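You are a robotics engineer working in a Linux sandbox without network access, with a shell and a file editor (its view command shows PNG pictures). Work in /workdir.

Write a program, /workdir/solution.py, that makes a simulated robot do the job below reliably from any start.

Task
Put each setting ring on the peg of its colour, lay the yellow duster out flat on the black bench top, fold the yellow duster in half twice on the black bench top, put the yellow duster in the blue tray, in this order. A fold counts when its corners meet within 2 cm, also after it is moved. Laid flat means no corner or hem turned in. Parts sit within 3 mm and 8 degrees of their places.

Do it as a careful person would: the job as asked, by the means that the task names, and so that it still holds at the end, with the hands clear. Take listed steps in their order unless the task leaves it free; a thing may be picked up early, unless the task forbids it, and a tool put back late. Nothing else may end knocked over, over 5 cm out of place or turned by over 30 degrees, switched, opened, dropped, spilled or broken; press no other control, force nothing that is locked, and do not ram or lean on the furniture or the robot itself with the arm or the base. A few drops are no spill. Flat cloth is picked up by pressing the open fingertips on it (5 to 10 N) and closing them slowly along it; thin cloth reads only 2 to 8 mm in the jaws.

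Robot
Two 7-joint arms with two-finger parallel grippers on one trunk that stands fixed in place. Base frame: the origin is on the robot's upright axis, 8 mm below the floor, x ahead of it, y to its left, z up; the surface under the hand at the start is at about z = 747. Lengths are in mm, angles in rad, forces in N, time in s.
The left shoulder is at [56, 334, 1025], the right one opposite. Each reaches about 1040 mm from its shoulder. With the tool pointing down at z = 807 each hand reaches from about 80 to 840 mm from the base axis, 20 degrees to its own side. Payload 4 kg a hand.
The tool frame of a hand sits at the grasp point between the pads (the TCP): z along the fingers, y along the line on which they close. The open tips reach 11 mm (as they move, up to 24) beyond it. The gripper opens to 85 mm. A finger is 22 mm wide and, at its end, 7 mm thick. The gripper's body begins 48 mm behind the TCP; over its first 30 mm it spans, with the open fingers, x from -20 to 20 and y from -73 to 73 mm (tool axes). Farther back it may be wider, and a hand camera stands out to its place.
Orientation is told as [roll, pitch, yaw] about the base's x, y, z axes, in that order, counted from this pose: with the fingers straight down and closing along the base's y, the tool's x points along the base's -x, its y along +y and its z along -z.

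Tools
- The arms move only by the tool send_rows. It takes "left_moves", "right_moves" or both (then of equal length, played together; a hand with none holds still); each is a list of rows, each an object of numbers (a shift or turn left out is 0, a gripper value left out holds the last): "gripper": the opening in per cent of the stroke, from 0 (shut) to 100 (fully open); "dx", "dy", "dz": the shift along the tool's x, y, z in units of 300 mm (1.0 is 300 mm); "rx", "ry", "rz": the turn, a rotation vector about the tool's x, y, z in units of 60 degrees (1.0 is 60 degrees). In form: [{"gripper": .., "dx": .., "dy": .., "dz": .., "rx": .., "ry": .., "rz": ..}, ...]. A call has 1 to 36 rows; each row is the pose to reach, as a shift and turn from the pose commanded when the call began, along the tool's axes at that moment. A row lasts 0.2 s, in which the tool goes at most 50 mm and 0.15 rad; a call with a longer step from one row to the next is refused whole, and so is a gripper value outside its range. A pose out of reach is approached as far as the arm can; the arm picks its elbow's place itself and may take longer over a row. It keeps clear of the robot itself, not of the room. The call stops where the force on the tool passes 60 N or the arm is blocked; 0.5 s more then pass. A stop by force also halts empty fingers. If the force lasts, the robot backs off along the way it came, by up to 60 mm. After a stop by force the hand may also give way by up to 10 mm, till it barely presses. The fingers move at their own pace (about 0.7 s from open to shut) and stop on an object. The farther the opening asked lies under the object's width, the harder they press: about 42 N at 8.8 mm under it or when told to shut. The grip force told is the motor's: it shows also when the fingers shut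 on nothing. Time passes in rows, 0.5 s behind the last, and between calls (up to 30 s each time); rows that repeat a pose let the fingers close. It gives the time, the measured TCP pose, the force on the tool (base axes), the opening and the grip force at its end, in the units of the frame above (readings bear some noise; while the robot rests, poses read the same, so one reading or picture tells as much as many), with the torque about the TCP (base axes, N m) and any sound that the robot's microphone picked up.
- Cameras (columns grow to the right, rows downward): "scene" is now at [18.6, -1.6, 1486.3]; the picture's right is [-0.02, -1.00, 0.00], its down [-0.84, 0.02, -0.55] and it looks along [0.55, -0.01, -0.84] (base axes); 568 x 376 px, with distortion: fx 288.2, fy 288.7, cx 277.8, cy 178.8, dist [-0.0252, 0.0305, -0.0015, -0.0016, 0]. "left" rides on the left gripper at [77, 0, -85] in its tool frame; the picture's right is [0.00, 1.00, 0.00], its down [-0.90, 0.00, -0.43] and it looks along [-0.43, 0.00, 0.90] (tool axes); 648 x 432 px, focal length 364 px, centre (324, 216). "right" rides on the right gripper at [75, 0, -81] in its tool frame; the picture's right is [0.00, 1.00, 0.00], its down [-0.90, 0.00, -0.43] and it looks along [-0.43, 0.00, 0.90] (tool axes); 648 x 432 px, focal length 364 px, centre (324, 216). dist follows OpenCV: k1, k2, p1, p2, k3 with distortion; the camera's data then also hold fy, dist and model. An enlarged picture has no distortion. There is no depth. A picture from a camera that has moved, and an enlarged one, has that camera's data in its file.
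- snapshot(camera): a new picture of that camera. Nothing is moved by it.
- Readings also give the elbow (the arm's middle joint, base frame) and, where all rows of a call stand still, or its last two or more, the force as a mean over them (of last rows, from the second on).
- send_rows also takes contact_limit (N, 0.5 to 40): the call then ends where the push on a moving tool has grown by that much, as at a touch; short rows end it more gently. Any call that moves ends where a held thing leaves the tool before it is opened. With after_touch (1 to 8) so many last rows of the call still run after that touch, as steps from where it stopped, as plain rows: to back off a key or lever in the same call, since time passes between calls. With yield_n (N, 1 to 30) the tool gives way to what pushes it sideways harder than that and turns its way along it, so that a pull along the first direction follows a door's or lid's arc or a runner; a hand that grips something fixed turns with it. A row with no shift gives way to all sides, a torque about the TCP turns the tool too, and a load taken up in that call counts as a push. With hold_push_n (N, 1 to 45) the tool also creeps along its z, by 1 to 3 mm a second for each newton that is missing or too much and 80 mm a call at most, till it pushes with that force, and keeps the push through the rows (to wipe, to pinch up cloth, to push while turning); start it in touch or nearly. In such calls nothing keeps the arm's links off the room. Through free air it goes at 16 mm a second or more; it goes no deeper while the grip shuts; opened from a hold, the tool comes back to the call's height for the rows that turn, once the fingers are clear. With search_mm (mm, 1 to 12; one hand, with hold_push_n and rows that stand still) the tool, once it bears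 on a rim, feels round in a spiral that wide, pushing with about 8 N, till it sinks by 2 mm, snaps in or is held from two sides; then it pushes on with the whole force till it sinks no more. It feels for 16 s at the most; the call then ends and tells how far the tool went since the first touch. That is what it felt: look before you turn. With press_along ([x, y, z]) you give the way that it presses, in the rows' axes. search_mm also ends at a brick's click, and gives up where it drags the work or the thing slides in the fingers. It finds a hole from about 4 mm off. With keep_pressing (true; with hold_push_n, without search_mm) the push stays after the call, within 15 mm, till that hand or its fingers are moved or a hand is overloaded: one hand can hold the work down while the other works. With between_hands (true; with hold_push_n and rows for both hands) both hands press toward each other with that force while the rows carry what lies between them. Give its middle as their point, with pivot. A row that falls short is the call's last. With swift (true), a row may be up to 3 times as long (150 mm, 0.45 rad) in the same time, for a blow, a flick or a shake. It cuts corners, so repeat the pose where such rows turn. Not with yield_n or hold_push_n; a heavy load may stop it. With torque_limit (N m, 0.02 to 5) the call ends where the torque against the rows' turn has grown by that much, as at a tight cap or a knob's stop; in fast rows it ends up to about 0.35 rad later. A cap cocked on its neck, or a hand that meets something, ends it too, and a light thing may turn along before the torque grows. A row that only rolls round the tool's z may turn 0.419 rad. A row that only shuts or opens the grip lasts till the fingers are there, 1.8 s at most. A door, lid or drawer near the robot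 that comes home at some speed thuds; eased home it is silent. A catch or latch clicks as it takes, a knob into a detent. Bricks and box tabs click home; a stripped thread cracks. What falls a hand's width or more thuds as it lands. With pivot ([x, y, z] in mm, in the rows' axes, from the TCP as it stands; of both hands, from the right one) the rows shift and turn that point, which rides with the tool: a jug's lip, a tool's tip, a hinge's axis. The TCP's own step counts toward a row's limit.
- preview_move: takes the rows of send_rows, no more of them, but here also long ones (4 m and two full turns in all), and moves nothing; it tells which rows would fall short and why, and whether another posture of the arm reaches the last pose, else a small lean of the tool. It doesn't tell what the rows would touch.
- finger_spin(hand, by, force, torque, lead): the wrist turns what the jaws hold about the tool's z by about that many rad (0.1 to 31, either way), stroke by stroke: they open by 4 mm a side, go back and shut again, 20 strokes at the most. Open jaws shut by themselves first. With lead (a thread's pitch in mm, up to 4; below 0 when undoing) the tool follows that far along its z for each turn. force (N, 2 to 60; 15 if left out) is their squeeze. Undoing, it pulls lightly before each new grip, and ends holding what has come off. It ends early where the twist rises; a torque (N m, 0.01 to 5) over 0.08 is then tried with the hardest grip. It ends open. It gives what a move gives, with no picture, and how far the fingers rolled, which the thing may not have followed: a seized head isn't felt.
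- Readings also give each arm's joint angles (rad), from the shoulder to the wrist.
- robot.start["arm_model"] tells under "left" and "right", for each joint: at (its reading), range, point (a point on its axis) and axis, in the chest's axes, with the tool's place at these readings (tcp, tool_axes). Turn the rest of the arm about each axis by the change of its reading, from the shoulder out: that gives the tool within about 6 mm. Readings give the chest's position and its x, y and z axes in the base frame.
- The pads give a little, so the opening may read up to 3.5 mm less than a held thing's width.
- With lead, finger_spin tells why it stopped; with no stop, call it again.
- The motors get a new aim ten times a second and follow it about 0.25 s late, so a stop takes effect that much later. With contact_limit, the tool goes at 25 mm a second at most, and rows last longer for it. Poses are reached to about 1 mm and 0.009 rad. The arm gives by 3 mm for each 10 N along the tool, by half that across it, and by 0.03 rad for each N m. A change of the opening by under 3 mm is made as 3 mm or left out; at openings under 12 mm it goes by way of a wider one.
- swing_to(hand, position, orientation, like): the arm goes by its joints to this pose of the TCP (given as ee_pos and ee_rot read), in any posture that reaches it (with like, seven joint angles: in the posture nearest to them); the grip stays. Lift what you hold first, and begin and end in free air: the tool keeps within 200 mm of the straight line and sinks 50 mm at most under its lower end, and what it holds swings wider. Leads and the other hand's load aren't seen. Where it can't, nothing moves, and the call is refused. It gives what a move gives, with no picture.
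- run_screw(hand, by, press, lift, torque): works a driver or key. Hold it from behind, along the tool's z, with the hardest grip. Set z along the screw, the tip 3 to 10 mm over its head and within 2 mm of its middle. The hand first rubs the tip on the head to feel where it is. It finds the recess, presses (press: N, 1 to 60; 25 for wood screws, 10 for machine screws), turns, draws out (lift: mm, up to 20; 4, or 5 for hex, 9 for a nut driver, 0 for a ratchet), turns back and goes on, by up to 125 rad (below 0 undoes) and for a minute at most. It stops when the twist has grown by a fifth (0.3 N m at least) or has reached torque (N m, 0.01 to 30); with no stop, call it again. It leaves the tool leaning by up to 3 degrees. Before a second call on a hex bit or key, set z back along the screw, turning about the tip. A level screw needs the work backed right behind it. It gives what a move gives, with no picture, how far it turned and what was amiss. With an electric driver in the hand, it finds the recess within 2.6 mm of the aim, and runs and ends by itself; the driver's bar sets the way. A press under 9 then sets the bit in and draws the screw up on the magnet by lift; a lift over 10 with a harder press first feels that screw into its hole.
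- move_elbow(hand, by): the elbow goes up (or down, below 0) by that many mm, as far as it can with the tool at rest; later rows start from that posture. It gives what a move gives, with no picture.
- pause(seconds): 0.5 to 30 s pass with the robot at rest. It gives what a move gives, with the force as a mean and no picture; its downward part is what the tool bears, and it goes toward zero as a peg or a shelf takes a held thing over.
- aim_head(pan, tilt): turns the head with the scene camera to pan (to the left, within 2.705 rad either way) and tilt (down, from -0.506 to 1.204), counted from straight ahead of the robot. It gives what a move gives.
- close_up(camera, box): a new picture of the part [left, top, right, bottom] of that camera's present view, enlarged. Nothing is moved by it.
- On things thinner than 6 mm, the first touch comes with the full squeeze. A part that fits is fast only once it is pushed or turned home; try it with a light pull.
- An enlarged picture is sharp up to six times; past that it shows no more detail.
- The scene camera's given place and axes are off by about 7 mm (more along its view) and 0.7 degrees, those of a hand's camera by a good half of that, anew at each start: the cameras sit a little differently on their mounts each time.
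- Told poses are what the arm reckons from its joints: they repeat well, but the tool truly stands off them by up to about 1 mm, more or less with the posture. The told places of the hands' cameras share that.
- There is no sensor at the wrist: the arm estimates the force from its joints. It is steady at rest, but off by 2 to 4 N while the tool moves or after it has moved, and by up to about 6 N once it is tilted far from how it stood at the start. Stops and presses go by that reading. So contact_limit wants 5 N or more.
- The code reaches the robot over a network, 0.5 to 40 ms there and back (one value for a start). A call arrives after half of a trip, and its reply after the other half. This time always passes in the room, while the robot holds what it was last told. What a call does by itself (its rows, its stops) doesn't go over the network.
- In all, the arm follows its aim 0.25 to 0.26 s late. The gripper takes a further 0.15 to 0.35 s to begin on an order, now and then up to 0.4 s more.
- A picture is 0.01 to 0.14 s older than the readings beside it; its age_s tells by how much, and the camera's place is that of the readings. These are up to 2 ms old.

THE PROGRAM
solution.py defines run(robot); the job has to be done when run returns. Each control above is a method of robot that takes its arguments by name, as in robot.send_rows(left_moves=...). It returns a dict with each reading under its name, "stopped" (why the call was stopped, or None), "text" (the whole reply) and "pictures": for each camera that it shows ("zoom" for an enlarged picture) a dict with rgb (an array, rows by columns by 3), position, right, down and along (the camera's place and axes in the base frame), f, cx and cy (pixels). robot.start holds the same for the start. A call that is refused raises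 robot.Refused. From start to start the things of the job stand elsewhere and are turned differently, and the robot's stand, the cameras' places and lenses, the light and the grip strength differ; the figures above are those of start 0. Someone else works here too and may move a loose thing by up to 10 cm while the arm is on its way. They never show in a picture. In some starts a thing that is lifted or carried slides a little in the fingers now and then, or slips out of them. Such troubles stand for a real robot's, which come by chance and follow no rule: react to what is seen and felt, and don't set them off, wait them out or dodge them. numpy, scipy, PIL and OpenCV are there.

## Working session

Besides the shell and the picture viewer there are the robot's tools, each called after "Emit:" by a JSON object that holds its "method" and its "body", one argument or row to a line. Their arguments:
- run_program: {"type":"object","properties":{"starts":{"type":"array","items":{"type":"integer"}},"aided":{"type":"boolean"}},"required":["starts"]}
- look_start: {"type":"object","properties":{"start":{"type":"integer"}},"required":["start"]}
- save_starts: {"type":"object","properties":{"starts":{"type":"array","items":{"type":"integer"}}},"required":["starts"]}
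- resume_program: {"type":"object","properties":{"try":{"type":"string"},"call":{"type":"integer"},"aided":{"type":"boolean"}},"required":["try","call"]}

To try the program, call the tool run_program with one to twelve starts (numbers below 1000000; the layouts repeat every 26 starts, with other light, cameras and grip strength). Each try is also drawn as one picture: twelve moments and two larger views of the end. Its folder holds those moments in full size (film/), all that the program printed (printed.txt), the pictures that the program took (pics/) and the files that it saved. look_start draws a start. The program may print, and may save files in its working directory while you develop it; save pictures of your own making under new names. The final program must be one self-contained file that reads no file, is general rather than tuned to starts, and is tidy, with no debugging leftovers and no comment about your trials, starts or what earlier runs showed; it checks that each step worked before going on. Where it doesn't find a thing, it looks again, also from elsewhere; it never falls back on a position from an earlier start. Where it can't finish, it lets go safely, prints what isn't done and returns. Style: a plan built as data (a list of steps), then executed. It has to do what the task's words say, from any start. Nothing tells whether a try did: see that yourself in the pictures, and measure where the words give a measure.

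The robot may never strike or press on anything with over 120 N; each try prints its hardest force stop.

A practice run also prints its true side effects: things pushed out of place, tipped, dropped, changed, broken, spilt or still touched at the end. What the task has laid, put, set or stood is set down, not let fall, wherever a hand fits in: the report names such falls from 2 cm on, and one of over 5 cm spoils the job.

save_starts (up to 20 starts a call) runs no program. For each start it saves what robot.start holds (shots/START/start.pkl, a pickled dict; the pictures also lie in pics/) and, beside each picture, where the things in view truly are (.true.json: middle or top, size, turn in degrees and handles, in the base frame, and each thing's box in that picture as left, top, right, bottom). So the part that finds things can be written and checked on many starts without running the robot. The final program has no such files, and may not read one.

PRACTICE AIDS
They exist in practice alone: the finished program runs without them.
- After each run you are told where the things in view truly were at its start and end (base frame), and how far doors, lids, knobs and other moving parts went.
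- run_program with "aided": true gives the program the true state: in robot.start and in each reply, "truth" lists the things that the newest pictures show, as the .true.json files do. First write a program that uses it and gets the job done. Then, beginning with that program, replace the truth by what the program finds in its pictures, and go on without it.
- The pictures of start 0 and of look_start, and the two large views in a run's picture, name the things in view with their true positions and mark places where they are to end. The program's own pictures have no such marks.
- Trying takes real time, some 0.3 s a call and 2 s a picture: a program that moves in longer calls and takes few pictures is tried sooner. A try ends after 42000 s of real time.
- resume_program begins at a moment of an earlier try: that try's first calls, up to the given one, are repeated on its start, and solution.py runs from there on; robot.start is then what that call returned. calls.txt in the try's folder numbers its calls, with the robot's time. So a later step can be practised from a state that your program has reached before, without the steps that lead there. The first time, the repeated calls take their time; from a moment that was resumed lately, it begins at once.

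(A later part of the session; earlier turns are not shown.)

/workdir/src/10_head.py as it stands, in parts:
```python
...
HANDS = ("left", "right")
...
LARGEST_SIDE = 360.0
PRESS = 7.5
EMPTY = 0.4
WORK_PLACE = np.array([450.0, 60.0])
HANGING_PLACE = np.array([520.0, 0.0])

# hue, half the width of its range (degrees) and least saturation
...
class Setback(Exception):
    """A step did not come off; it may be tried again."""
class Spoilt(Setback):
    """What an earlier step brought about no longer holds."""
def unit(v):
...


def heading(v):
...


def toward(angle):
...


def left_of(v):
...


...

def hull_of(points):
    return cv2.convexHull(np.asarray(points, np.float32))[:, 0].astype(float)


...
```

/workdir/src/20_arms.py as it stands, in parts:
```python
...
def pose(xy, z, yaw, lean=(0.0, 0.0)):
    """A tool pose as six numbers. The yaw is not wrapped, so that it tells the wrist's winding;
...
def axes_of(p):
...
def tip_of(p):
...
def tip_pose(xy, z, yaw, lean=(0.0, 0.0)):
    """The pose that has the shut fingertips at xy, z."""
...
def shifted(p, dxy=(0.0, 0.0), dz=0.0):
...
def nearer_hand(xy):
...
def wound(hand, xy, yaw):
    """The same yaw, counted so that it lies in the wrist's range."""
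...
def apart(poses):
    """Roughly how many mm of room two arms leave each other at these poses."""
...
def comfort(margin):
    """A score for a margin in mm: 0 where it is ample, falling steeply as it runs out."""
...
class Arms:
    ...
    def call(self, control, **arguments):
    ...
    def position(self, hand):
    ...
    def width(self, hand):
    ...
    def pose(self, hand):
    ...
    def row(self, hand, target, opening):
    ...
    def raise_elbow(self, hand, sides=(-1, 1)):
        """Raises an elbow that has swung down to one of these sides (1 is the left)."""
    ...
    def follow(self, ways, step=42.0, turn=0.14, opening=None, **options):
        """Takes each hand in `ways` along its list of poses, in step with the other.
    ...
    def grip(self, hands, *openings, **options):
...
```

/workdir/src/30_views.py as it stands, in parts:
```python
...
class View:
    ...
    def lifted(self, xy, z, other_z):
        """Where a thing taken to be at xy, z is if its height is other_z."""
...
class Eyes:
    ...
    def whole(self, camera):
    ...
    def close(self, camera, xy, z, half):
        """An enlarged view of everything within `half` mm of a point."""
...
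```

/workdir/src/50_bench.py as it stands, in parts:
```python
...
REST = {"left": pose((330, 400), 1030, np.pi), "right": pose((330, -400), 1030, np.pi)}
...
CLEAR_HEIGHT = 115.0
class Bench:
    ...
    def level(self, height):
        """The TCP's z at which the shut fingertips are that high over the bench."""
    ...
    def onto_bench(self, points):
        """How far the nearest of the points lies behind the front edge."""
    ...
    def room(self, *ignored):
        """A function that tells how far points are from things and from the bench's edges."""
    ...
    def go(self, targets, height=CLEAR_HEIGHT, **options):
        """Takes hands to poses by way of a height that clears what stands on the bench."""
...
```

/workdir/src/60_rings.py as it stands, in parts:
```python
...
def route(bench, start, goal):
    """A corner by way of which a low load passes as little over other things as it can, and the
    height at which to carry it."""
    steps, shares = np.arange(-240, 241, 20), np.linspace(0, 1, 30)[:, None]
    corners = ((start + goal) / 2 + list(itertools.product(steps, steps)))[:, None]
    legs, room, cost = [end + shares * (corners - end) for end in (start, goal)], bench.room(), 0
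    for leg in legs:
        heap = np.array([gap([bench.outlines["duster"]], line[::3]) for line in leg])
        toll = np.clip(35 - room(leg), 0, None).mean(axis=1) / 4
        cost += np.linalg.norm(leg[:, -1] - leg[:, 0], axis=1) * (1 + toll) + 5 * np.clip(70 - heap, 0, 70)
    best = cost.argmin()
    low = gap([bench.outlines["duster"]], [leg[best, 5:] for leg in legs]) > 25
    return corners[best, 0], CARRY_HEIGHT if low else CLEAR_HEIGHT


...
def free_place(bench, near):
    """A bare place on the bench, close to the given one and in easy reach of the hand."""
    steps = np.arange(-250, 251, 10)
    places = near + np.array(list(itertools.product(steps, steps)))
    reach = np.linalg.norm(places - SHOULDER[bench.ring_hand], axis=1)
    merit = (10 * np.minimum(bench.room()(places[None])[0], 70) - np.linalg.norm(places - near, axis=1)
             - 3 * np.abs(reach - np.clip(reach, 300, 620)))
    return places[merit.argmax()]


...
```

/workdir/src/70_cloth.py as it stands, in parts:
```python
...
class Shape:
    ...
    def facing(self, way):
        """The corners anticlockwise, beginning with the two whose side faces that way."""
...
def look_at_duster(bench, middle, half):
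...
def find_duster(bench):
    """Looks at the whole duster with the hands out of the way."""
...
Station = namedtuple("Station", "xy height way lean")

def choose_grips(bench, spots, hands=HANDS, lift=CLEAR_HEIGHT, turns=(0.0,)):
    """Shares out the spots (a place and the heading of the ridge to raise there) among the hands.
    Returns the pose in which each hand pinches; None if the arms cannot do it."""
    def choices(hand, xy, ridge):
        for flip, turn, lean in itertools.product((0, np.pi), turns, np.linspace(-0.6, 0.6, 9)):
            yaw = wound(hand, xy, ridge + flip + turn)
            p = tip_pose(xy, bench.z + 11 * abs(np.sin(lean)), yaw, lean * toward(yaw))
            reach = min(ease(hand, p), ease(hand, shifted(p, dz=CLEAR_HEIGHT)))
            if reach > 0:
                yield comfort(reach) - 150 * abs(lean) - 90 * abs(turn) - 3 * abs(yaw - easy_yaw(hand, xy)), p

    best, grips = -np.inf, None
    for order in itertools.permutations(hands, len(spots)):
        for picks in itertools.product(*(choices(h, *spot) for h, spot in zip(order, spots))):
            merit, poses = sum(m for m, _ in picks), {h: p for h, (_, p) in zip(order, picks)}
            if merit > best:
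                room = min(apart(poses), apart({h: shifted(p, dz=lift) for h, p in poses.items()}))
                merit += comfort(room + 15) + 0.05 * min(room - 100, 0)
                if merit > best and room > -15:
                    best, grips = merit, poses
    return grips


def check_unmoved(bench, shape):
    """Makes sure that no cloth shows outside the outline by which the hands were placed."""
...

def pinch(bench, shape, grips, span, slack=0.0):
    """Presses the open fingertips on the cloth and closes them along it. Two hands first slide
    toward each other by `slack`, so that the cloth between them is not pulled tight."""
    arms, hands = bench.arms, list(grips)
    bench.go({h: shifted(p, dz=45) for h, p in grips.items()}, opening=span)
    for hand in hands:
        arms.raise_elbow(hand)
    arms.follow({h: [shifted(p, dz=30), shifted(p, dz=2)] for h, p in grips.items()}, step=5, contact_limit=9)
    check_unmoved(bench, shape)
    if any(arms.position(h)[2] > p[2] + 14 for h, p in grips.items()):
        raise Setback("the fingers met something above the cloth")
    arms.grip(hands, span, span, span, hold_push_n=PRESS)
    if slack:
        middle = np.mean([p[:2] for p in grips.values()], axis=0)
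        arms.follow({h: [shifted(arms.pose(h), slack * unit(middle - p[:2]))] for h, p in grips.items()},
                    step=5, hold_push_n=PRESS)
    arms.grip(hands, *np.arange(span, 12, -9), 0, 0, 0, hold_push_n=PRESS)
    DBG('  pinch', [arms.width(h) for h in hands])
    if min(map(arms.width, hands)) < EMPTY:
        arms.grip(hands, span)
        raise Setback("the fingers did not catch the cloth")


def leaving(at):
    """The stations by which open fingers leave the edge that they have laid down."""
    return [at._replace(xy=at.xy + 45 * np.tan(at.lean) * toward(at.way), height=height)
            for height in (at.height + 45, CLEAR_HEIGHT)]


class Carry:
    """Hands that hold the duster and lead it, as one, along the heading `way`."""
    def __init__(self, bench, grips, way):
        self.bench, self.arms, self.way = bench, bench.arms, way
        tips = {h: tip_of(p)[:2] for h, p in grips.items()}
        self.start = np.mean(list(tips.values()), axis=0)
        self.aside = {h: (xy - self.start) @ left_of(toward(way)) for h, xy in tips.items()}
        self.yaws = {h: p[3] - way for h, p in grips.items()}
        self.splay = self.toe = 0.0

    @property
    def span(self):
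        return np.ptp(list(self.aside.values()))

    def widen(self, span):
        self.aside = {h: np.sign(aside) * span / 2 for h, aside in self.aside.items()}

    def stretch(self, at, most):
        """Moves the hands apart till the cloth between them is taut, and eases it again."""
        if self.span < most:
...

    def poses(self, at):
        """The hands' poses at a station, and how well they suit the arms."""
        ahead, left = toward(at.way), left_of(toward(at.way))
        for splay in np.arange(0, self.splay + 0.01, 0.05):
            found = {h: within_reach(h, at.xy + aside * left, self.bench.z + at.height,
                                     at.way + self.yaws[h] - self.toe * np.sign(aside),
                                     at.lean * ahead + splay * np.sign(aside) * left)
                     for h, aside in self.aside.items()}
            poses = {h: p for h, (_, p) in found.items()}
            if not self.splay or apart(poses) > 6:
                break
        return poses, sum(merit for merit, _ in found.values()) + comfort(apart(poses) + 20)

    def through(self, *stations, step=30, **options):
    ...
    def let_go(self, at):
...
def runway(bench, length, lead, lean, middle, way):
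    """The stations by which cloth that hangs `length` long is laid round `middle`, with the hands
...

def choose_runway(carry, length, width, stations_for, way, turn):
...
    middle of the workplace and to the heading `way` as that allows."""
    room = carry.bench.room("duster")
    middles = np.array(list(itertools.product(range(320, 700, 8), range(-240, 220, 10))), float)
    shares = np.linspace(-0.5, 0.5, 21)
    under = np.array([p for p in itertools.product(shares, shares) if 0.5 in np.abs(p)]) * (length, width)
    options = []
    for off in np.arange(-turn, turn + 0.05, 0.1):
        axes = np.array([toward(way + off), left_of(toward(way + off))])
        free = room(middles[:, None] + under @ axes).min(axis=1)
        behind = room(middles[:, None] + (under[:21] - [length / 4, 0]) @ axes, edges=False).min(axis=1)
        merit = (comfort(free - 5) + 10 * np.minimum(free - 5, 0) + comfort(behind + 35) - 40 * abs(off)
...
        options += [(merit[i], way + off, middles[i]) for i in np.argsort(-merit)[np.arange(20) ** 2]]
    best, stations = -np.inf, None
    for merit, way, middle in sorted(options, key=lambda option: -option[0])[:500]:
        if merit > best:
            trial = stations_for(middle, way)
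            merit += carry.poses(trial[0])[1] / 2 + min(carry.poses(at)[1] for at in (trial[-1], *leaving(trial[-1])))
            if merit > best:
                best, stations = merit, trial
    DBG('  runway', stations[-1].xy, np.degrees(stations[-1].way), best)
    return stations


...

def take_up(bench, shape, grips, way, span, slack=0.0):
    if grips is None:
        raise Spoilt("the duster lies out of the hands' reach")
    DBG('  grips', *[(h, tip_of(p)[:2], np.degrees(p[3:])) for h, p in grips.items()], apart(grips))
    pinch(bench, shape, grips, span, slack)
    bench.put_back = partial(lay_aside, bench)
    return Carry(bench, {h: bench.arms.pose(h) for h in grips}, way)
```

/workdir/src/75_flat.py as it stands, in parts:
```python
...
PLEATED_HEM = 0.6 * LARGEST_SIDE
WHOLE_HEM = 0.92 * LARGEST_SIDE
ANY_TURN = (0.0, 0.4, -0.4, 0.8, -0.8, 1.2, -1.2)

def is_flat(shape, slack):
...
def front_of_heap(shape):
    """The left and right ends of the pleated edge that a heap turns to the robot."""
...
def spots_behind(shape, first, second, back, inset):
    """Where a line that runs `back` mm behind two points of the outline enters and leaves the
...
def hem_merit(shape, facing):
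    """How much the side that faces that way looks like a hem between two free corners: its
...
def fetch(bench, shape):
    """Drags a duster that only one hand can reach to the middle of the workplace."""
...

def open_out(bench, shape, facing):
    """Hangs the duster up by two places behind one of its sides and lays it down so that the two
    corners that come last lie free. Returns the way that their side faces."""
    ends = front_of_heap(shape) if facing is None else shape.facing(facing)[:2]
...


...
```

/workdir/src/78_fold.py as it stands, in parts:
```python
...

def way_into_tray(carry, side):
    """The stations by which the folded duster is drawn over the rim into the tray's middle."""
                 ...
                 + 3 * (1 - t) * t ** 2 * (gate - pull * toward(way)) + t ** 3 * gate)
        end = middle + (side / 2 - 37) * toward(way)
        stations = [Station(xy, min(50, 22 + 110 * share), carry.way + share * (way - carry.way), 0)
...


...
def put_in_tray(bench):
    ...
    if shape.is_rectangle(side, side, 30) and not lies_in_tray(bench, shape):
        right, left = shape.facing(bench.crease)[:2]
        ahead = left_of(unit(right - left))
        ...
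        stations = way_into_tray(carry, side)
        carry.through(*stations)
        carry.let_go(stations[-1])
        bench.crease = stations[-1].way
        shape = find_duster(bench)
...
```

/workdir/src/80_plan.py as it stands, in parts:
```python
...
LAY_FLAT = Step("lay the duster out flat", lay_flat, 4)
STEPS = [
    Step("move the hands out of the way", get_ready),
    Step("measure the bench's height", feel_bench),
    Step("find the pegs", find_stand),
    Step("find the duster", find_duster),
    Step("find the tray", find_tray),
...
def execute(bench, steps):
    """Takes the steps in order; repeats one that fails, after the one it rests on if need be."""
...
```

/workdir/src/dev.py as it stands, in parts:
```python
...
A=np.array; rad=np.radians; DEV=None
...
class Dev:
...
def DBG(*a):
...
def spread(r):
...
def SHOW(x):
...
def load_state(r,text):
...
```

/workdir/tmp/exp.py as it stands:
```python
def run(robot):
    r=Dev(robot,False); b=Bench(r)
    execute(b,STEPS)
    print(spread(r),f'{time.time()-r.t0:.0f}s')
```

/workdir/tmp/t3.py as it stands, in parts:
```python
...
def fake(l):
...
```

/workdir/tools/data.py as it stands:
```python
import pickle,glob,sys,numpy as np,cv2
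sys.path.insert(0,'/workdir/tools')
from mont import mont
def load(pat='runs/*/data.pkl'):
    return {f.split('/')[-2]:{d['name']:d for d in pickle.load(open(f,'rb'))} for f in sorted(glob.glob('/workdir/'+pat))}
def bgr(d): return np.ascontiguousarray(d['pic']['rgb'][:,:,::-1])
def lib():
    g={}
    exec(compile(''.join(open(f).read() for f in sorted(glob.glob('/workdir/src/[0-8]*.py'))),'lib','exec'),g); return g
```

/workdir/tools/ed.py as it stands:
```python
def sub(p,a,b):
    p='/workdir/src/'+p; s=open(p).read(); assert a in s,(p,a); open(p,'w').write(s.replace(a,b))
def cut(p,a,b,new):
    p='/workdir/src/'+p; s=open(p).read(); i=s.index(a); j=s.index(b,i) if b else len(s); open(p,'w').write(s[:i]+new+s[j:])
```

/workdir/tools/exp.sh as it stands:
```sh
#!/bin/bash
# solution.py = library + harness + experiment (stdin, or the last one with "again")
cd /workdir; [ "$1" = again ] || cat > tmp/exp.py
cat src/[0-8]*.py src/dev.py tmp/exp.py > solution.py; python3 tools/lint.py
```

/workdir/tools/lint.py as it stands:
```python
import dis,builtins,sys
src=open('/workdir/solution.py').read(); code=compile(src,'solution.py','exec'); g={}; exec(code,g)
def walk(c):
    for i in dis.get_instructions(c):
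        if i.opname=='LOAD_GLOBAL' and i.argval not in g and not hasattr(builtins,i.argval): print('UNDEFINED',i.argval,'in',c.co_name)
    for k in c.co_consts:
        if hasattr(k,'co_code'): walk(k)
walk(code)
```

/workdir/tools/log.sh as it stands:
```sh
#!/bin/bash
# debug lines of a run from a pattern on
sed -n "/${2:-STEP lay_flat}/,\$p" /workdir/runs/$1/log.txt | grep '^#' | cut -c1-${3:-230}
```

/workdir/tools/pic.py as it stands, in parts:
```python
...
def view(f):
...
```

View /workdir/tmp/a.png

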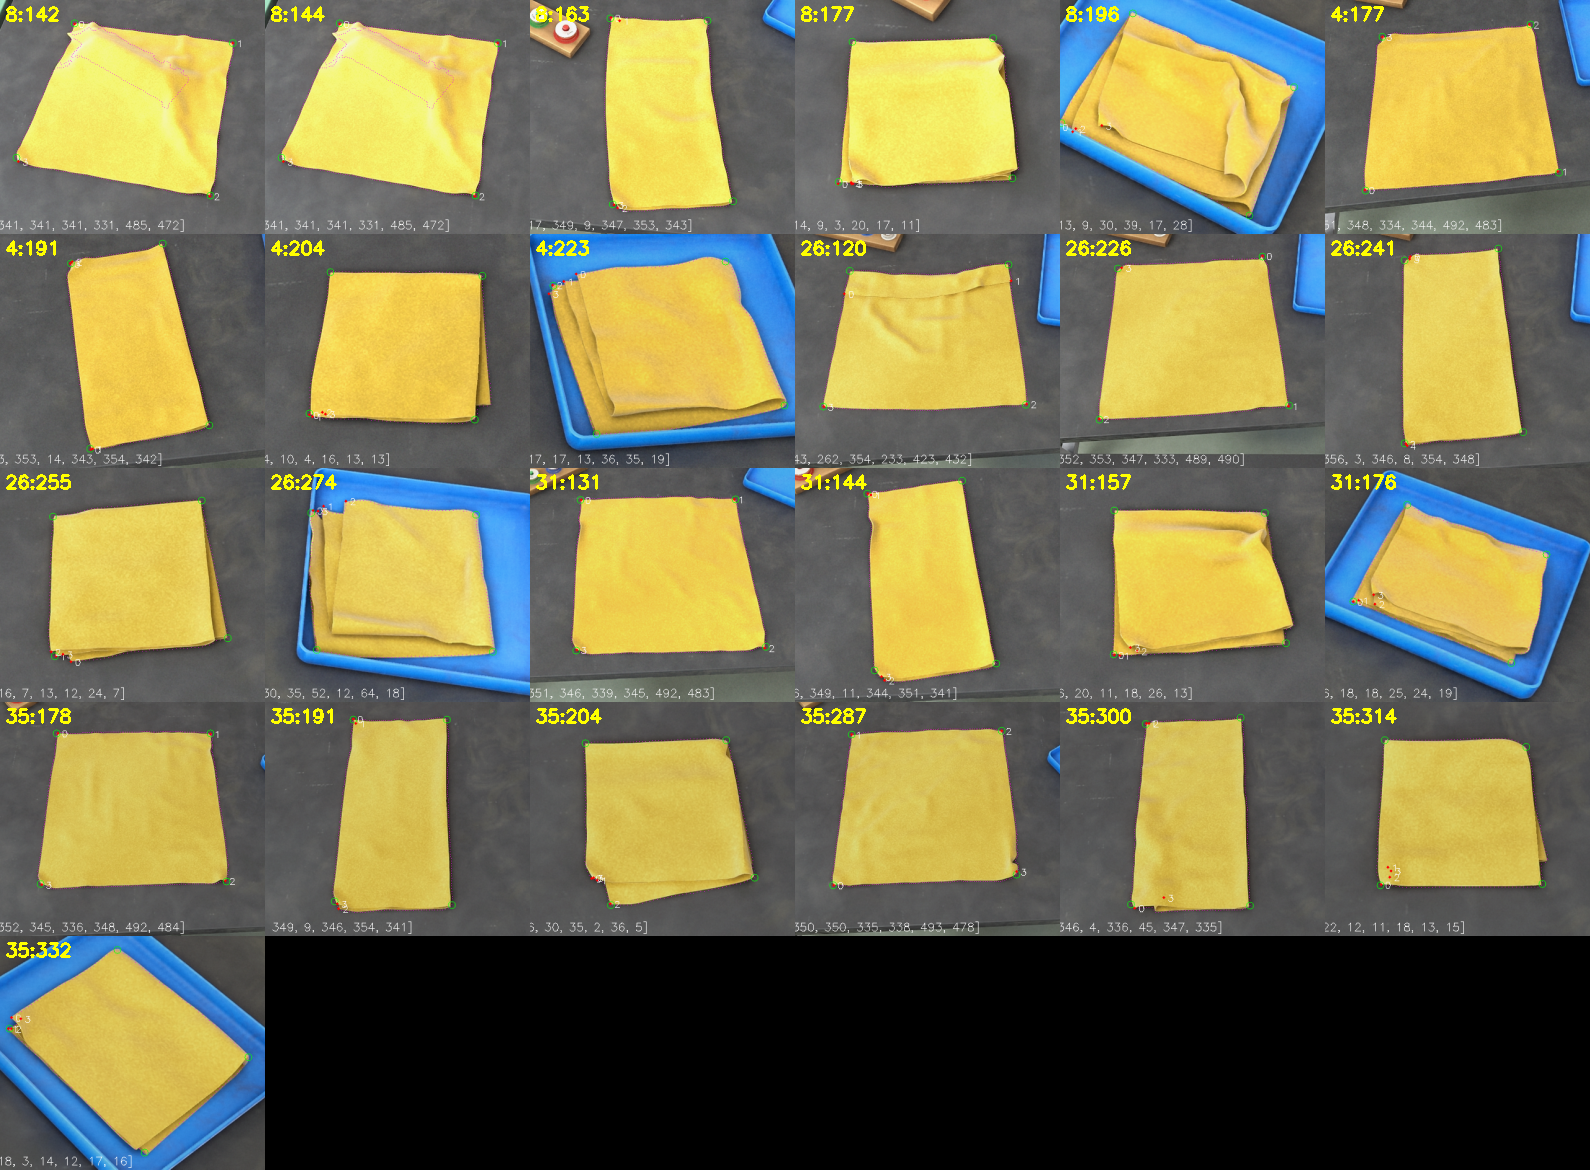

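```bash
cd /workdir && export PYTHONPATH=$PYTHONPATH:tools && cp -r src tmp/src_041 && python3 - <<'E'
from ed import *
cut('70_cloth.py','def pinch(','def leaving','''def touch_down(bench, shape, grips, span):
    """Presses the fingertips, `span` apart, on the cloth."""
    if grips is None:
        raise Spoilt("the duster lies out of the hands' reach")
    DBG('  grips', *[(h, tip_of(p)[:2], np.degrees(p[3:])) for h, p in grips.items()], apart(grips))
    arms = bench.arms
    bench.go({h: shifted(p, dz=45) for h, p in grips.items()}, opening=span)
    for hand in grips:
        arms.raise_elbow(hand)
    arms.follow({h: [shifted(p, dz=30), shifted(p, dz=2)] for h, p in grips.items()}, step=5, contact_limit=9)
    check_unmoved(bench, shape)
    if any(arms.position(h)[2] > p[2] + 14 for h, p in grips.items()):
        raise Setback("the fingers met something above the cloth")
    arms.grip(grips, span, span, span, hold_push_n=PRESS)


def pinch(bench, hands, span, anchor=None):
    """Closes the pressed fingertips along the cloth. With `anchor`, the finger on that side stays
    where it is and the other one does all the moving."""
    arms = bench.arms
    if anchor is None:
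        arms.grip(hands, *np.arange(span, 12, -9), 0, 0, 0, hold_push_n=PRESS)
    else:
        widths = [*np.arange(span, 5, -3.3), 5, 5, 5]
        moves = {h + "_moves": [arms.row(h, shifted(arms.pose(h), (span - w) / 2 * anchor), (w - 3.3) * (w > 7))
                                for w in widths] for h in hands}
        arms.call("send_rows", **moves, hold_push_n=PRESS)
    DBG('  pinch', [arms.width(h) for h in hands])
    if min(map(arms.width, hands)) < EMPTY:
        arms.grip(hands, span)
        raise Setback("the fingers did not catch the cloth")


''')
cut('70_cloth.py','def take_up',None,'''def take_up(bench, shape, grips, way, span, anchor=None):
    touch_down(bench, shape, grips, span)
    pinch(bench, list(grips), span, anchor)
    bench.put_back = partial(lay_aside, bench)
    return Carry(bench, {h: bench.arms.pose(h) for h in grips}, way)
''')
E
cat > tools/res.sh <<'E'
#!/bin/bash
# res.sh RUN statefile-number  < experiment body (gets r, b)
cd /workdir; { echo "STATE='$(cat runs/$1/state$2.txt)'"; echo "def run(robot):"; echo "    r=Dev(robot,False); b=bench=load_state(r,STATE); arms=b.arms"; sed 's/^/    /'; } | tools/exp.sh
E
chmod +x tools/res.sh; cat >> src/dev.py <<'E'
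def layers(r,way):
    C=A(r.T['yellow duster']['own_corners']); D=C-C.mean(0); return np.round(np.c_[D[:,:2]@toward(way),D[:,:2]@left_of(toward(way)),D[:,2]]).astype(int).tolist()
def snap(b,cam,name=''):
    v=b.eyes.whole(cam); cv2.imwrite(f'w{DEV.n:03d}{name}.png',np.uint8(np.clip(v.rgb,0,255))[:,:,::-1])
def side_cam(b,hand,xy,frm,d=200):
    # a low sideways look with a hand camera from heading frm
    seat,sight=b.eyes.seat(hand); p=pose(xy,b.z,wound(hand,xy,frm),0.62*toward(frm)); p[:3]-=axes_of(p)@(seat+d*sight); p[2]=max(p[2],b.level(25)); b.go({hand:p},opening=85); b.eyes.whole(hand)
def zoom(b,cam,xy,half,h=10): SHOW(b.eyes.close(cam,xy,b.z+h,half))
E
ls runs/041_start31/state*; tools/res.sh 041_start31 157 <<'E'
side,shape=b.duster_side/2,find_duster(b); print('before',layers(r,b.crease))
right,left=shape.facing(b.crease)[:2]; ahead=left_of(unit(right-left)); mid=(left+right)/2
LIP,W,LEAN=24,32,0.15
grips=choose_grips(b,[(mid-(LIP-W/2)*ahead,heading(left-right))],['right'])
p=grips['right']; grips['right']=tip_pose(tip_of(p)[:2],b.z+3,p[3],LEAN*ahead)
side_cam(b,'left',mid,heading(left-right),260)
touch_down(b,shape,grips,W); zoom(b,'left',mid,60)
pinch(b,['right'],W,-ahead); zoom(b,'left',mid,60); b.eyes.whole('scene'); print('pinched',arms.width('right'),layers(r,b.crease))
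carry=Carry(b,{'right':arms.pose('right')},heading(ahead)); st=way_into_tray(carry,side)
carry.through(Station(carry.start,35,carry.way,0)); zoom(b,'left',mid,60); b.go({'left':REST['left']})
carry.through(*st); zoom(b,'scene',b.outlines['tray'].mean(0),150); print('held',layers(r,st[-1].way))
carry.let_go(st[-1]); find_duster(b); print('after',layers(r,st[-1].way),spread(r))
E
```

```text
runs/041_start31/state098.txt
runs/041_start31/state131.txt
runs/041_start31/state144.txt
runs/041_start31/state157.txt
```

Emit:
{"method": "resume_program", "body": {
  "try": "041_start31",
  "call": 157,
  "aided": true
}}

```text
start 31: the program crashed; ended at 277 s after 8 calls; force stops 1, the hardest at 91 N; side effects: none; picture: runs/042_start31/film.png
truly, at the start (base frame, mm): wooden peg stand middle [687.0, 196.0, 764.0], turned 122.0 degrees; white-banded setting ring middle [386.0, 174.0, 752.0], turned -158.0 degrees; blue-banded setting ring middle [613.0, -3.0, 752.0], turned -176.0 degrees; green-banded setting ring middle [560.0, 192.0, 752.0], turned -94.0 degrees; red-banded setting ring middle [574.0, 353.0, 752.0], turned 134.0 degrees; yellow duster middle [712.0, -58.0, 764.0], its own corners [[628.0, -46.0, 747.0], [660.0, -179.0, 746.0], [759.0, -29.0, 746.0], [649.0, 37.0, 746.0]], 25% lying open; black bench top top [658.0, -97.0, 745.0], turned -88.0 degrees; tray top [694.0, -447.0, 749.0], turned -123.0 degrees
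truly, at the end (base frame, mm): wooden peg stand middle [685.0, 196.0, 764.0], turned 123.0 degrees; red-banded setting ring middle [642.0, 264.0, 770.0], turned 119.0 degrees; yellow duster middle [407.0, 10.0, 752.0], its own corners [[320.0, 95.0, 746.0], [319.0, 89.0, 747.0], [320.0, 70.0, 755.0], [326.0, 78.0, 750.0]], 24% lying open; black bench top top [658.0, -97.0, 745.0], turned -88.0 degrees; tray top [694.0, -447.0, 749.0], turned -123.0 degrees
before [[-1, 12, -4], [-2, 6, -2], [-2, -13, 6], [5, -5, 0]]
Traceback (most recent call last):
  File "solution.py", line 1831, in run
    touch_down(b,shape,grips,W); zoom(b,'left',mid,60)
    ~~~~~~~~~~^^^^^^^^^^^^^^^^^
  File "solution.py", line 1279, in touch_down
    bench.go({h: shifted(p, dz=45) for h, p in grips.items()}, opening=span)
    ~~~~~~~~^^^^^^^^^^^^^^^^^^^^^^^^^^^^^^^^^^^^^^^^^^^^^^^^^^^^^^^^^^^^^^^^
  File "solution.py", line 666, in go
    self.arms.follow({h: [raised(self.arms.pose(h)), raised(p), p]
    ~~~~~~~~~~~~~~~~^^^^^^^^^^^^^^^^^^^^^^^^^^^^^^^^^^^^^^^^^^^^^^
  File "solution.py", line 285, in follow
    raise Setback(stopped)
<run_path>.Setback: stopped in row 15 (right hand): the force on the tool passed its limit at 91 N (the readings are from after the stop) (hand on the other arm); the commanded pose is now the measured one
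```

```bash
cd /workdir && grep "^>> [5-8] " runs/042_start31/log.txt | cut -c1-150; sed -i 's/side_cam(b,.left.,mid,heading(left-right),260)/side_cam(b,"left",mid,heading(left-right),420); print(apart({"left":arms.pose("left"),**grips}))/' tmp/exp.py; sed -i 's/wound(hand,xy,frm),0.62/wound(hand,xy,frm+np.pi),0.75/' src/dev.py; tools/exp.sh again
```

```text
>> 5 close_up {'camera': 'scene', 'box': [216, 176, 326, 249]}
>> 6 send_ 15 3s t272.7 | l [497.5, 76.9, 881.6] y89 F[-1.6, -1.0, -1.1] w85.1 e332 j2.0
>> 7 snapshot {'camera': 'left'}
>> 8 send_ 15 3s t277.0 | r [490.4, 20.5, 824.9] y-91 F[-1.3, -1.4, 1.5] w31.1 e-206 j0.9 stops so far: 1, the hardest at 91 N stopped in row 15 (righ
```

Emit:
{"method": "resume_program", "body": {
  "try": "041_start31",
  "call": 157,
  "aided": true
}}

```text
start 31: the program ran to its end; ended at 301 s after 26 calls; force stops 0; side effects: none; picture: runs/043_start31/film.png
truly, at the start (base frame, mm): wooden peg stand middle [687.0, 196.0, 764.0], turned 122.0 degrees; white-banded setting ring middle [386.0, 174.0, 752.0], turned -158.0 degrees; blue-banded setting ring middle [613.0, -3.0, 752.0], turned -176.0 degrees; green-banded setting ring middle [560.0, 192.0, 752.0], turned -94.0 degrees; red-banded setting ring middle [574.0, 353.0, 752.0], turned 134.0 degrees; yellow duster middle [712.0, -58.0, 764.0], its own corners [[628.0, -46.0, 747.0], [660.0, -179.0, 746.0], [759.0, -29.0, 746.0], [649.0, 37.0, 746.0]], 25% lying open; black bench top top [658.0, -97.0, 745.0], turned -88.0 degrees; tray top [694.0, -447.0, 749.0], turned -123.0 degrees
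truly, at the end (base frame, mm): wooden peg stand middle [685.0, 196.0, 764.0], turned 123.0 degrees; white-banded setting ring middle [731.0, 124.0, 770.0], turned -155.0 degrees; blue-banded setting ring middle [704.0, 167.0, 770.0], turned -170.0 degrees; green-banded setting ring middle [674.0, 213.0, 770.0], turned -96.0 degrees; red-banded setting ring middle [642.0, 264.0, 770.0], turned 119.0 degrees; yellow duster middle [674.0, -433.0, 755.0], its own corners [[656.0, -312.0, 750.0], [652.0, -316.0, 752.0], [639.0, -330.0, 758.0], [649.0, -330.0, 754.0]], 26% lying open; black bench top top [658.0, -97.0, 745.0], turned -88.0 degrees; tray top [694.0, -447.0, 749.0], turned -123.0 degrees; brass thumb nut middle [397.0, 671.0, 753.0], turned -88.0 degrees; orange rubber stop middle [528.0, 625.0, 754.0], turned -88.0 degrees; blue push knob middle [390.0, 741.0, 758.0], turned -88.0 degrees
before [[-1, 12, -4], [-2, 6, -2], [-2, -13, 6], [5, -5, 0]]
189.59827597704756
pinched 4.3 [[-1, 12, -4], [-3, 6, -2], [-1, -13, 6], [5, -5, 0]]
held [[1, 12, -4], [-1, 7, -2], [-4, -12, 4], [4, -7, 0]]
after [[1, 12, -4], [-1, 7, -2], [-4, -12, 4], [4, -7, 0]] [6, 20, 10, 19, 26, 14]
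```

```bash
cd /workdir && python3 tools/mont.py tmp/a.png 3 0.7 runs/043_start31/w*.png $(ls runs/043_start31/v*.png | tail -1)
```

```text
(no output)
```

View /workdir/tmp/a.png

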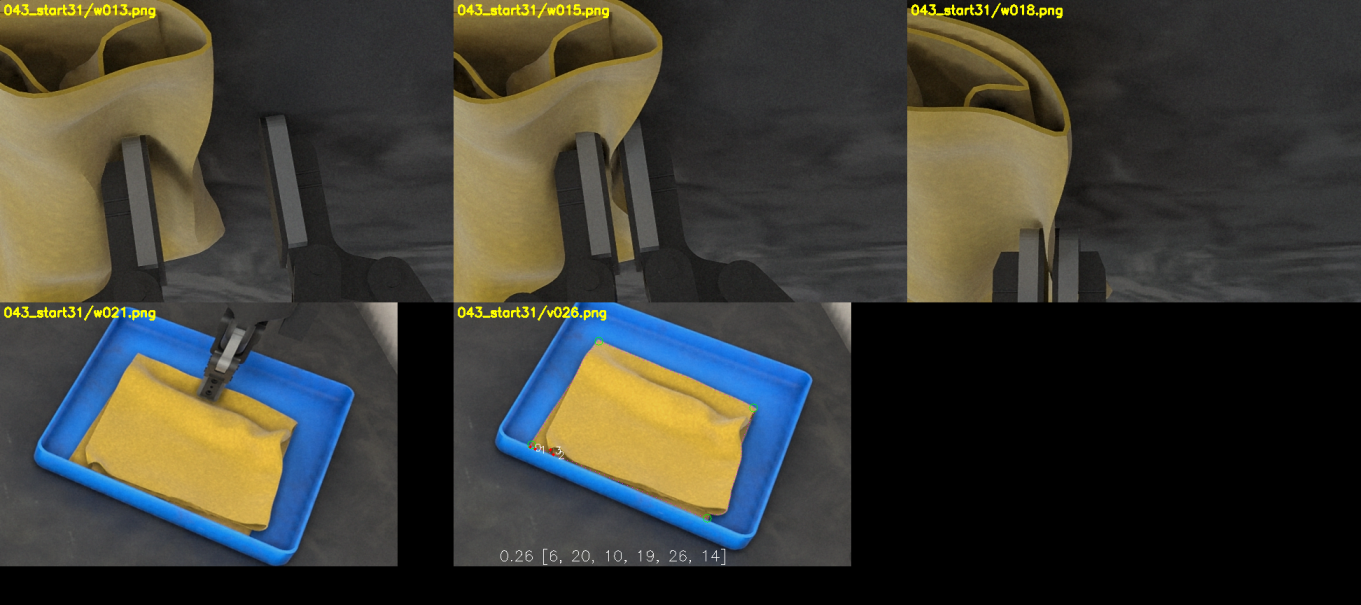

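```bash
cd /workdir && cat > tmp/t5.py <<'E'
exec(open('tmp/t3.py').read().split('def shape')[0])
for s in range(16):
    b=fake(L[s]); room=b.room('duster'); sh=np.linspace(-.5,.5,21); U=np.array(list(itertools.product(sh,sh)))*352
    M=np.array(list(itertools.product(range(340,720,6),range(-300,330,6))),float); out=[]
    for rng in (0.01,0.35,0.8):
        best=[]
        for off in np.arange(-8,9)*0.1:
            if abs(off)>rng: continue
            w=heading(b.front[1])+off; P=M[:,None]+U@np.array([toward(w),left_of(toward(w))])
            f=np.minimum(room(P,edges=False).min(1),np.min([((P-p)@i).min(1) for p,i in b.edges],0))
            m=np.minimum(f,25)-0.02*np.linalg.norm(M-(430,0),axis=1); i=m.argmax(); best.append((m[i],int(f[i]),M[i].astype(int).tolist(),round(off,1)))
        out.append(max(best)[1:])
    print(s,'edge x',int(-b.onto_bench((0,0))),*[f'{a} {m} {float(o)} |' for a,m,o in out])
E
python3 tmp/t5.py
```

```text
0 edge x 213 27 [430, 72] 0.0 | 27 [430, 72] 0.1 | 27 [430, 72] 0.1 |
1 edge x 213 6 [406, 288] 0.0 | 6 [406, 288] 0.0 | 5 [460, -138] -0.6 |
2 edge x 248 24 [448, 36] 0.0 | 24 [448, 36] 0.0 | 24 [448, 36] 0.0 |
3 edge x 217 27 [430, 54] 0.0 | 27 [442, 48] 0.1 | 27 [442, 48] 0.1 |
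4 edge x 264 25 [466, 24] 0.0 | 25 [466, 24] 0.0 | 25 [466, 24] 0.0 |
5 edge x 234 25 [436, 0] 0.0 | 25 [436, 0] 0.0 | 25 [436, 0] 0.0 |
6 edge x 220 23 [424, -36] 0.0 | 24 [436, -42] 0.1 | 24 [436, -42] 0.1 |
7 edge x 234 26 [436, -36] 0.0 | 25 [454, -24] -0.1 | 25 [454, -24] -0.1 |
8 edge x 245 6 [418, -144] 0.0 | 7 [466, -126] -0.3 | 15 [718, -132] -0.5 |
9 edge x 204 43 [430, 0] 0.0 | 43 [430, 0] 0.0 | 43 [430, 0] 0.0 |
10 edge x 221 31 [430, 0] 0.0 | 31 [430, 0] 0.0 | 31 [430, 0] 0.0 |
11 edge x 239 27 [442, -24] 0.0 | 27 [442, -24] 0.0 | 27 [442, -24] 0.0 |
12 edge x 219 34 [430, 0] 0.0 | 34 [430, 0] 0.0 | 34 [430, 0] 0.0 |
13 edge x 225 0 [406, 48] 0.0 | 12 [484, 318] 0.3 | 13 [496, 306] 0.4 |
14 edge x 219 33 [430, 0] 0.0 | 33 [430, 0] 0.0 | 33 [430, 0] 0.0 |
15 edge x 296 -6 [460, -102] 0.0 | -6 [460, -102] 0.0 | 0 [538, -114] 0.7 |
```

```bash
cd /workdir && export PYTHONPATH=$PYTHONPATH:tools && python3 - <<'E'
from ed import *
cut('70_cloth.py','    @property\n    def easiest_way','    def poses(self','')
cut('70_cloth.py','def choose_runway','    best, stations = -np.inf','''def roominess(bench, middles, way, length, width):
    """A score for each of these middles: how clear of other things cloth would lie round it."""
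    shares = np.linspace(-0.5, 0.5, 25)
    under = np.array([p for p in itertools.product(enumerate(shares), repeat=2)
                      if min(p[0][0] % 24, p[1][0] % 24) == 0 or p[0][0] % 3 == p[1][0] % 3 == 0])[..., 1]
    points = middles[:, None] + under * (length, width) @ [toward(way), left_of(toward(way))]
    free = bench.room("duster")(points).min(axis=1)
    return comfort(free - 5) + 10 * np.minimum(free - 5, 0)


def choose_runway(carry, length, width, stations_for, way, turn):
    """Where to lay the hanging cloth: clear of other things, within reach, and as near to the
    middle of the workplace and to the heading `way` as that allows."""
    middles = np.array(list(itertools.product(range(320, 700, 8), range(-240, 220, 10))), float)
    options = []
    for off in np.arange(-turn, turn + 0.05, 0.1):
        brushed = roominess(carry.bench, middles - 40 * toward(way + off), way + off, length, width)
        merit = (roominess(carry.bench, middles, way + off, length, width) + 0.1 * brushed
                 - 40 * abs(off) - 0.06 * np.linalg.norm(middles - WORK_PLACE, axis=1))
        options += [(merit[i], way + off, middles[i]) for i in np.argsort(-merit)[np.arange(20) ** 2]]
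''')
cut('70_cloth.py','    shares = np.linspace(-0.5, 0.5, 25)','    points = middles','''    fine, coarse = np.linspace(-0.5, 0.5, 25), np.linspace(-0.4, 0.4, 7)
    under = np.vstack([grid_of(fine, (-0.5, 0.5)), grid_of((-0.5, 0.5), fine), grid_of(coarse, coarse)])
''')
sub('70_cloth.py','np.array(list(itertools.product(range(320, 700, 8), range(-240, 220, 10))), float)','grid_of(range(320, 700, 8), range(-240, 220, 10))')
sub('60_rings.py','((start + goal) / 2 + list(itertools.product(steps, steps)))','((start + goal) / 2 + grid_of(steps, steps))')
sub('60_rings.py','np.array(list(itertools.product(steps, steps)))','grid_of(steps, steps)')
sub('10_head.py','def hull_of','''def grid_of(xs, ys):
    return np.array(list(itertools.product(xs, ys)), float)


def hull_of''')
cut('75_flat.py','def open_out',None,'''def hang_up(bench, shape, grips):
    """Lifts the duster in front of the robot, with the cloth between the hands drawn out."""
    way = heading(left_of(tip_of(grips["right"]) - tip_of(grips["left"])))
    carry = take_up(bench, shape, grips, way, 38)
    carry.splay = 0.7
    carry.through(Station(carry.start, 70, way, 0), step=20)
    carry.through(Station((carry.start + HANGING.xy) / 2, 280, way / 2, 0), HANGING)
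    carry.stretch(HANGING, LARGEST_SIDE - 40)
    SHOW(bench.eyes.close("scene", HANGING.xy, bench.z + 280, 250))
    return carry


def open_out(bench, carry):
    """Draws the hanging duster onto the bench over its front edge, till the two corners that come
    last lie free."""
    stations_for = partial(runway, bench, LARGEST_SIDE, LARGEST_SIDE / 2 - 50, 0)
    stations = choose_runway(carry, LARGEST_SIDE - 40, LARGEST_SIDE - 30, stations_for, heading(bench.front[1]), 0.3)
    trailing = stations[-1].way + np.pi
    for carry.toe, enough in ((0.0, 280), (-0.5, 240), (-0.2, 0)):
        carry.through(HANGING, *stations)
        if hem_merit(look_at_duster(bench, stations[-1].xy + 130 * toward(trailing), 250), trailing) > enough:
            break
    carry.let_go(stations[-1])


def lay_out(bench):
    """Lays the hanging duster down toward the robot, so that the flap beyond the fingers is left
    hanging over the bench's front edge, and then draws that flap back onto the top."""
    outward = heading(-bench.front[1])
    carry = Carry(bench, {hand: bench.arms.pose(hand) for hand in HANDS}, outward)
    carry.splay = 0.7
    carry.widen(carry.span - 8)

    def to_the_edge(middle, way):
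        return runway(bench, LARGEST_SIDE - 50, bench.onto_bench(middle) + 8, -0.3, middle, way)

    stations = choose_runway(carry, LARGEST_SIDE - 8, LARGEST_SIDE - 8, to_the_edge, outward, 0.0)
    carry.through(*stations)
    carry.let_go(stations[-1])
    shape = find_duster(bench)
    right, left = shape.facing(outward + np.pi)[:2]
    ahead = left_of(unit(right - left))
    shifts = grid_of(range(24, 120, 4), range(-40, 41, 4)) @ [ahead, left_of(ahead)]
    middles = (left + right) / 2 - (LARGEST_SIDE / 2 - 4) * ahead + shifts
    merit = roominess(bench, middles, heading(ahead), LARGEST_SIDE - 8, LARGEST_SIDE - 8)
    shift = shifts[(merit - 0.1 * np.linalg.norm(shifts - 80 * ahead, axis=1)).argmax()]
    DBG('  draw', shift)
    touch_down(bench, shape, choose_grips(bench, spots_behind(shape, right, left, 26, 45), turns=ANY_TURN), 0)
    bench.arms.follow({h: [shifted(bench.arms.pose(h), shift)] for h in HANDS}, step=8, hold_push_n=6)


def side_to_hang_by(shape):
    """The way that the side faces which looks most like a whole hem; the near side if in doubt."""
    return max((np.pi, np.pi / 2, -np.pi / 2),
               key=lambda way: min(hem_merit(shape, way), WHOLE_HEM) - 10 * np.cos(way))


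def lay_flat(bench):
    """Opens the duster out and lays it out by turns, till it lies flat."""
    openings = 0
    for attempt in range(10):
        shape = find_duster(bench)
        if is_flat(shape, 14 if attempt < 5 else 20):
            bench.duster_side = shape.side
            return
        if openings:
            ends = shape.facing(np.pi)[:2]
            ready = hem_merit(shape, np.pi) > PLEATED_HEM or openings > 1
        elif shape.side > 0.7 * LARGEST_SIDE:
            way = side_to_hang_by(shape)
            ends, ready = shape.facing(way)[:2], way != np.pi
        else:
            ends, ready = front_of_heap(shape), False
        spots = spots_behind(shape, *ends, 40, 11)
        grips = ready and choose_grips(bench, spots, [HANDS], turns=ANY_TURN)
        if grips:
            hang_up(bench, shape, grips)
            lay_out(bench)
            openings = 0
        elif grips := choose_grips(bench, spots, turns=ANY_TURN):
            open_out(bench, hang_up(bench, shape, grips))
            openings += 1
        else:
            fetch(bench, shape)
    raise Setback("the duster does not lie flat yet")
''')
sub('75_flat.py','ANY_TURN = ','HANGING = Station(np.array([520.0, 0.0]), LARGEST_SIDE + 20, 0.0, 0.0)\nANY_TURN = ')
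sub('10_head.py','HANGING_PLACE = np.array([520.0, 0.0])\n','')
sub('70_cloth.py','def choose_grips(bench, spots, hands=HANDS, lift=CLEAR_HEIGHT, turns=(0.0,)):','def choose_grips(bench, spots, orders=None, turns=(0.0,)):')
sub('70_cloth.py','for order in itertools.permutations(hands, len(spots)):','for order in orders or itertools.permutations(HANDS, len(spots)):')
sub('70_cloth.py','dz=lift)','dz=LARGEST_SIDE / 2)')
sub('70_cloth.py','room > -15','room > -8')
cut('78_fold.py','        right, left = shape.facing(bench.crease)[:2]','        carry.through(*stations)\n        carry.let_go(stations[-1])\n        bench.crease','''        right, left, *hem = shape.facing(bench.crease)
        ahead = left_of(unit(right - left))
        crease = shape.plan.view.lifted((left + right) / 2, shape.plan.z, bench.z + 12)
        hand = nearer_hand(bench.outlines["tray"].mean(axis=0))
        grips = choose_grips(bench, [(crease - 8 * ahead, heading(left - right))], [[hand]])
        grips = grips and {hand: tip_pose(crease - 8 * ahead, bench.z + 3, grips[hand][3], grips[hand][4:] + 0.15 * ahead)}
        carry = take_up(bench, shape, grips, heading(ahead), 34, anchor=-ahead)
        stations = way_into_tray(carry, (carry.start - np.mean(hem, axis=0)) @ ahead)
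''')
sub('78_fold.py','def way_into_tray(carry, side):','def way_into_tray(carry, tail):')
sub('78_fold.py','(side / 2 - 37)','(tail / 2 - 3)')
E
ls runs/041_start26/state*; grep -n "^>> 11[5-9]\|^>> 12[0-7]" runs/041_start26/log.txt | cut -c1-200; tools/res.sh 041_start26 $(ls runs/041_start26/state* | head -1 | grep -o '[0-9]\{3\}\.txt' | cut -c1-3) <<'E'
shape=find_duster(b)
hang_up(b,shape,choose_grips(b,spots_behind(shape,*shape.facing(np.pi)[:2],40,11),[HANDS],turns=ANY_TURN)); lay_out(b)
execute(b,STEPS[STEPS.index(LAY_FLAT):-1]); print(spread(r))
E
```

```text
runs/041_start26/state101.txt
runs/041_start26/state130.txt
runs/041_start26/state226.txt
runs/041_start26/state241.txt
runs/041_start26/state255.txt
154:>> 115 close_up {'camera': 'scene', 'box': [154, 150, 354, 282]}
157:>> 116 send_ 1 4s t192.7 | l [559.0, 233.0, 777.0] y-86 F[-3.13, -0.04, -1.53] w34.5 e224 j-1.6 | r [580.0, -54.0, 777.9] y94 F[-0.44, -0.29, -0.03] w34.5 e-141 j-1.8
158:>> 117 send_ 4 1s t194.0 | l [560.5, 233.3, 873.2] y-86 F[-0.9, -0.7, -1.1] w34.5 e236 j-1.6 | r [578.6, -55.6, 873.1] y94 F[-0.3, -0.5, -1.6] w34.5 e-157 j-1.9
159:>> 118 send_ 14 2s t197.4 | l [329.4, 399.9, 1030.1] y180 F[-0.7, -1.5, 1.4] w34.5 e335 j0.2 | r [330.9, -401.1, 1028.8] y-180 F[-0.5, 0.5, -0.1] w34.5 e-335 j0.3
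160:>> 119 snapshot {'camera': 'scene'}
161:>> 120 close_up {'camera': 'scene', 'box': [160, 153, 346, 277]}
166:>> 121 send_ 20 3s t202.4 | l [297.3, 246.8, 802.3] y-135 F[-1.7, -1.0, -0.8] w34.5 e285 j-1.1 | r [304.2, -84.7, 802.4] y-46 F[0.8, -0.1, -0.6] w34.5 e-221 j1.3
167:>> 122 send_ 9 2s t204.7 | l [298.6, 247.8, 760.0] y-135 F[-0.6, -0.4, 2.1] w34.5 e264 j-1.1 | r [303.5, -85.0, 760.3] y-46 F[0.8, 0.0, 0.3] w34.5 e-187 j1.2
168:>> 123 close_up {'camera': 'scene', 'box': [144, 147, 358, 289]}
170:>> 124 send_ 3 3s t205.9 | l [298.7, 247.5, 758.3] y-135 F[0.62, 0.31, 3.25] w34.8 e263 j-1.1 | r [304.5, -84.3, 757.8] y-46 F[-0.4, -0.93, 5.41] w34.8 e-185 j1.2
171:>> 125 send_ 2 5s t207.7 | l [299.1, 241.4, 758.0] y-135 F[-0.5, 4.1, 5.8] w34.8 e258 j-1.2 | r [305.0, -77.7, 757.2] y-46 F[0.0, 0.1, 3.2] w39.1 e-181 j1.2
172:>> 126 send_ 6 15s t211.8 | l [300.3, 240.6, 759.4] y-135 F[-0.04, -0.14, 7.92] w1.7 e261 j-1.1 | r [305.2, -76.8, 759.0] y-46 F[1.22, 0.62, 7.55] w0.0 e-181 j1.2
174:>> 127 send_ 1 6s t213.7 | l [300.1, 240.6, 759.7] y-135 F[-1.89, -0.44, -1.09] w33.6 e262 j-1.1 | r [305.2, -76.8, 758.8] y-46 F[-0.53, -0.88, 0.16] w33.9 e-181 j1.2
```

Emit:
{"method": "resume_program", "body": {
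  "try": "041_start26",
  "call": 118,
  "aided": true
}}

```text
start 26: the program ran to its end; ended at 329 s after 71 calls; force stops 0; side effects: none; picture: runs/044_start26/film.png
truly, at the start (base frame, mm): wooden peg stand middle [696.0, 267.0, 753.0], turned 75.0 degrees; white-banded setting ring middle [662.0, 455.0, 741.0], turned 118.0 degrees; blue-banded setting ring middle [471.0, 411.0, 741.0], turned -167.0 degrees; green-banded setting ring middle [348.0, 120.0, 741.0], turned -132.0 degrees; red-banded setting ring middle [406.0, 462.0, 741.0], turned -8.0 degrees; yellow duster middle [745.0, -38.0, 756.0], its own corners [[665.0, 9.0, 735.0], [665.0, -128.0, 735.0], [812.0, -10.0, 760.0], [707.0, 97.0, 735.0]], 23% lying open; black bench top top [636.0, -14.0, 734.0], turned -86.0 degrees; tray top [559.0, -272.0, 738.0], turned -99.0 degrees; brass thumb nut middle [545.0, 706.0, 742.0], turned -86.0 degrees; brass thumb nut middle [610.0, 711.0, 742.0], turned -86.0 degrees; orange rubber stop middle [480.0, 702.0, 742.0], turned -86.0 degrees; black clamp bar middle [571.0, 773.0, 739.0], turned -87.0 degrees; blue tray middle [559.0, -272.0, 746.0], turned -99.0 degrees
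truly, at the end (base frame, mm): wooden peg stand middle [695.0, 266.0, 753.0], turned 75.0 degrees; white-banded setting ring middle [673.0, 185.0, 759.0], turned 145.0 degrees; blue-banded setting ring middle [686.0, 232.0, 759.0], turned -141.0 degrees; green-banded setting ring middle [701.0, 285.0, 759.0], turned -60.0 degrees; red-banded setting ring middle [716.0, 344.0, 759.0], turned 1.0 degrees; yellow duster middle [549.0, -264.0, 743.0], its own corners [[633.0, -175.0, 739.0], [624.0, -170.0, 739.0], [623.0, -168.0, 747.0], [637.0, -204.0, 741.0]], 25% lying open; black bench top top [636.0, -14.0, 734.0], turned -86.0 degrees; tray top [559.0, -272.0, 738.0], turned -99.0 degrees; blue tray middle [559.0, -272.0, 746.0], turned -99.0 degrees; orange rubber stop middle [480.0, 702.0, 742.0], turned -86.0 degrees; brass thumb nut middle [347.0, 744.0, 742.0], turned -86.0 degrees
All steps are done.
[10, 8, 39, 29, 14, 36]
```

```bash
cd /workdir && python3 tools/folds.py 044_start26; tools/log.sh 044_start26 '^#' 150 | grep -E "runway|draw|span|rect|pinch"; python3 tools/mont.py tmp/a.png 4 0.62 runs/044_start26/w*.png $(ls runs/044_start26/v*.png | sed -n '2,3p;5p;7p;9p')
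```

```text
044_start26 | L#27  [353,355,354,354] z[4,0,0,0] | F1#40 w[2.0,2.3] [5,9] z[5,2,0,0] | F2#53 w[6.7,3.2] [12,2,14,1,13,13] z[0,0,5,3] | T#71 w[8.7] [10,2,39,29,12,36] z[0,0,8,2]
#10   pinch [3.2, 2.3]
#13   runway [199.8  75.8] -176.11 -28.12
#19   draw [91.8  5.9]
#27   rect [354.9 355.  355.6 360.1] misfit 3.72 blunt 8.51 wavy 4.16 area 1.03
#29   rect [354.9 357.2 354.7 359.2] misfit 2.7 blunt 7.88 wavy 3.47 area 1.03
#34   pinch [2.0, 2.3]
#34   runway [424.  -16.7] -90.0 -4.98
#40   rect [182. 356. 180. 354.] misfit 3.82 blunt 9.06 wavy 7.68 area 1.05
#42   rect [183. 351. 180. 358.] misfit 5.35 blunt 10.25 wavy 9.58 area 1.05
#47   pinch [6.7, 3.2]
#47   runway [482.6  47.9] -1.84 -13.63
#53   rect [168.1 175.6 180.3 178.4] misfit 10.04 blunt 16.14 wavy 8.21 area 1.07
#60   rect [168.1 174.5 180.3 179.3] misfit 10.11 blunt 15.22 wavy 8.73 area 1.07
#65   pinch [8.7]
#71   rect [174.8 192.4 164.4 163. ] misfit 15.17 blunt 20.59 wavy 11.7 area 1.03
```

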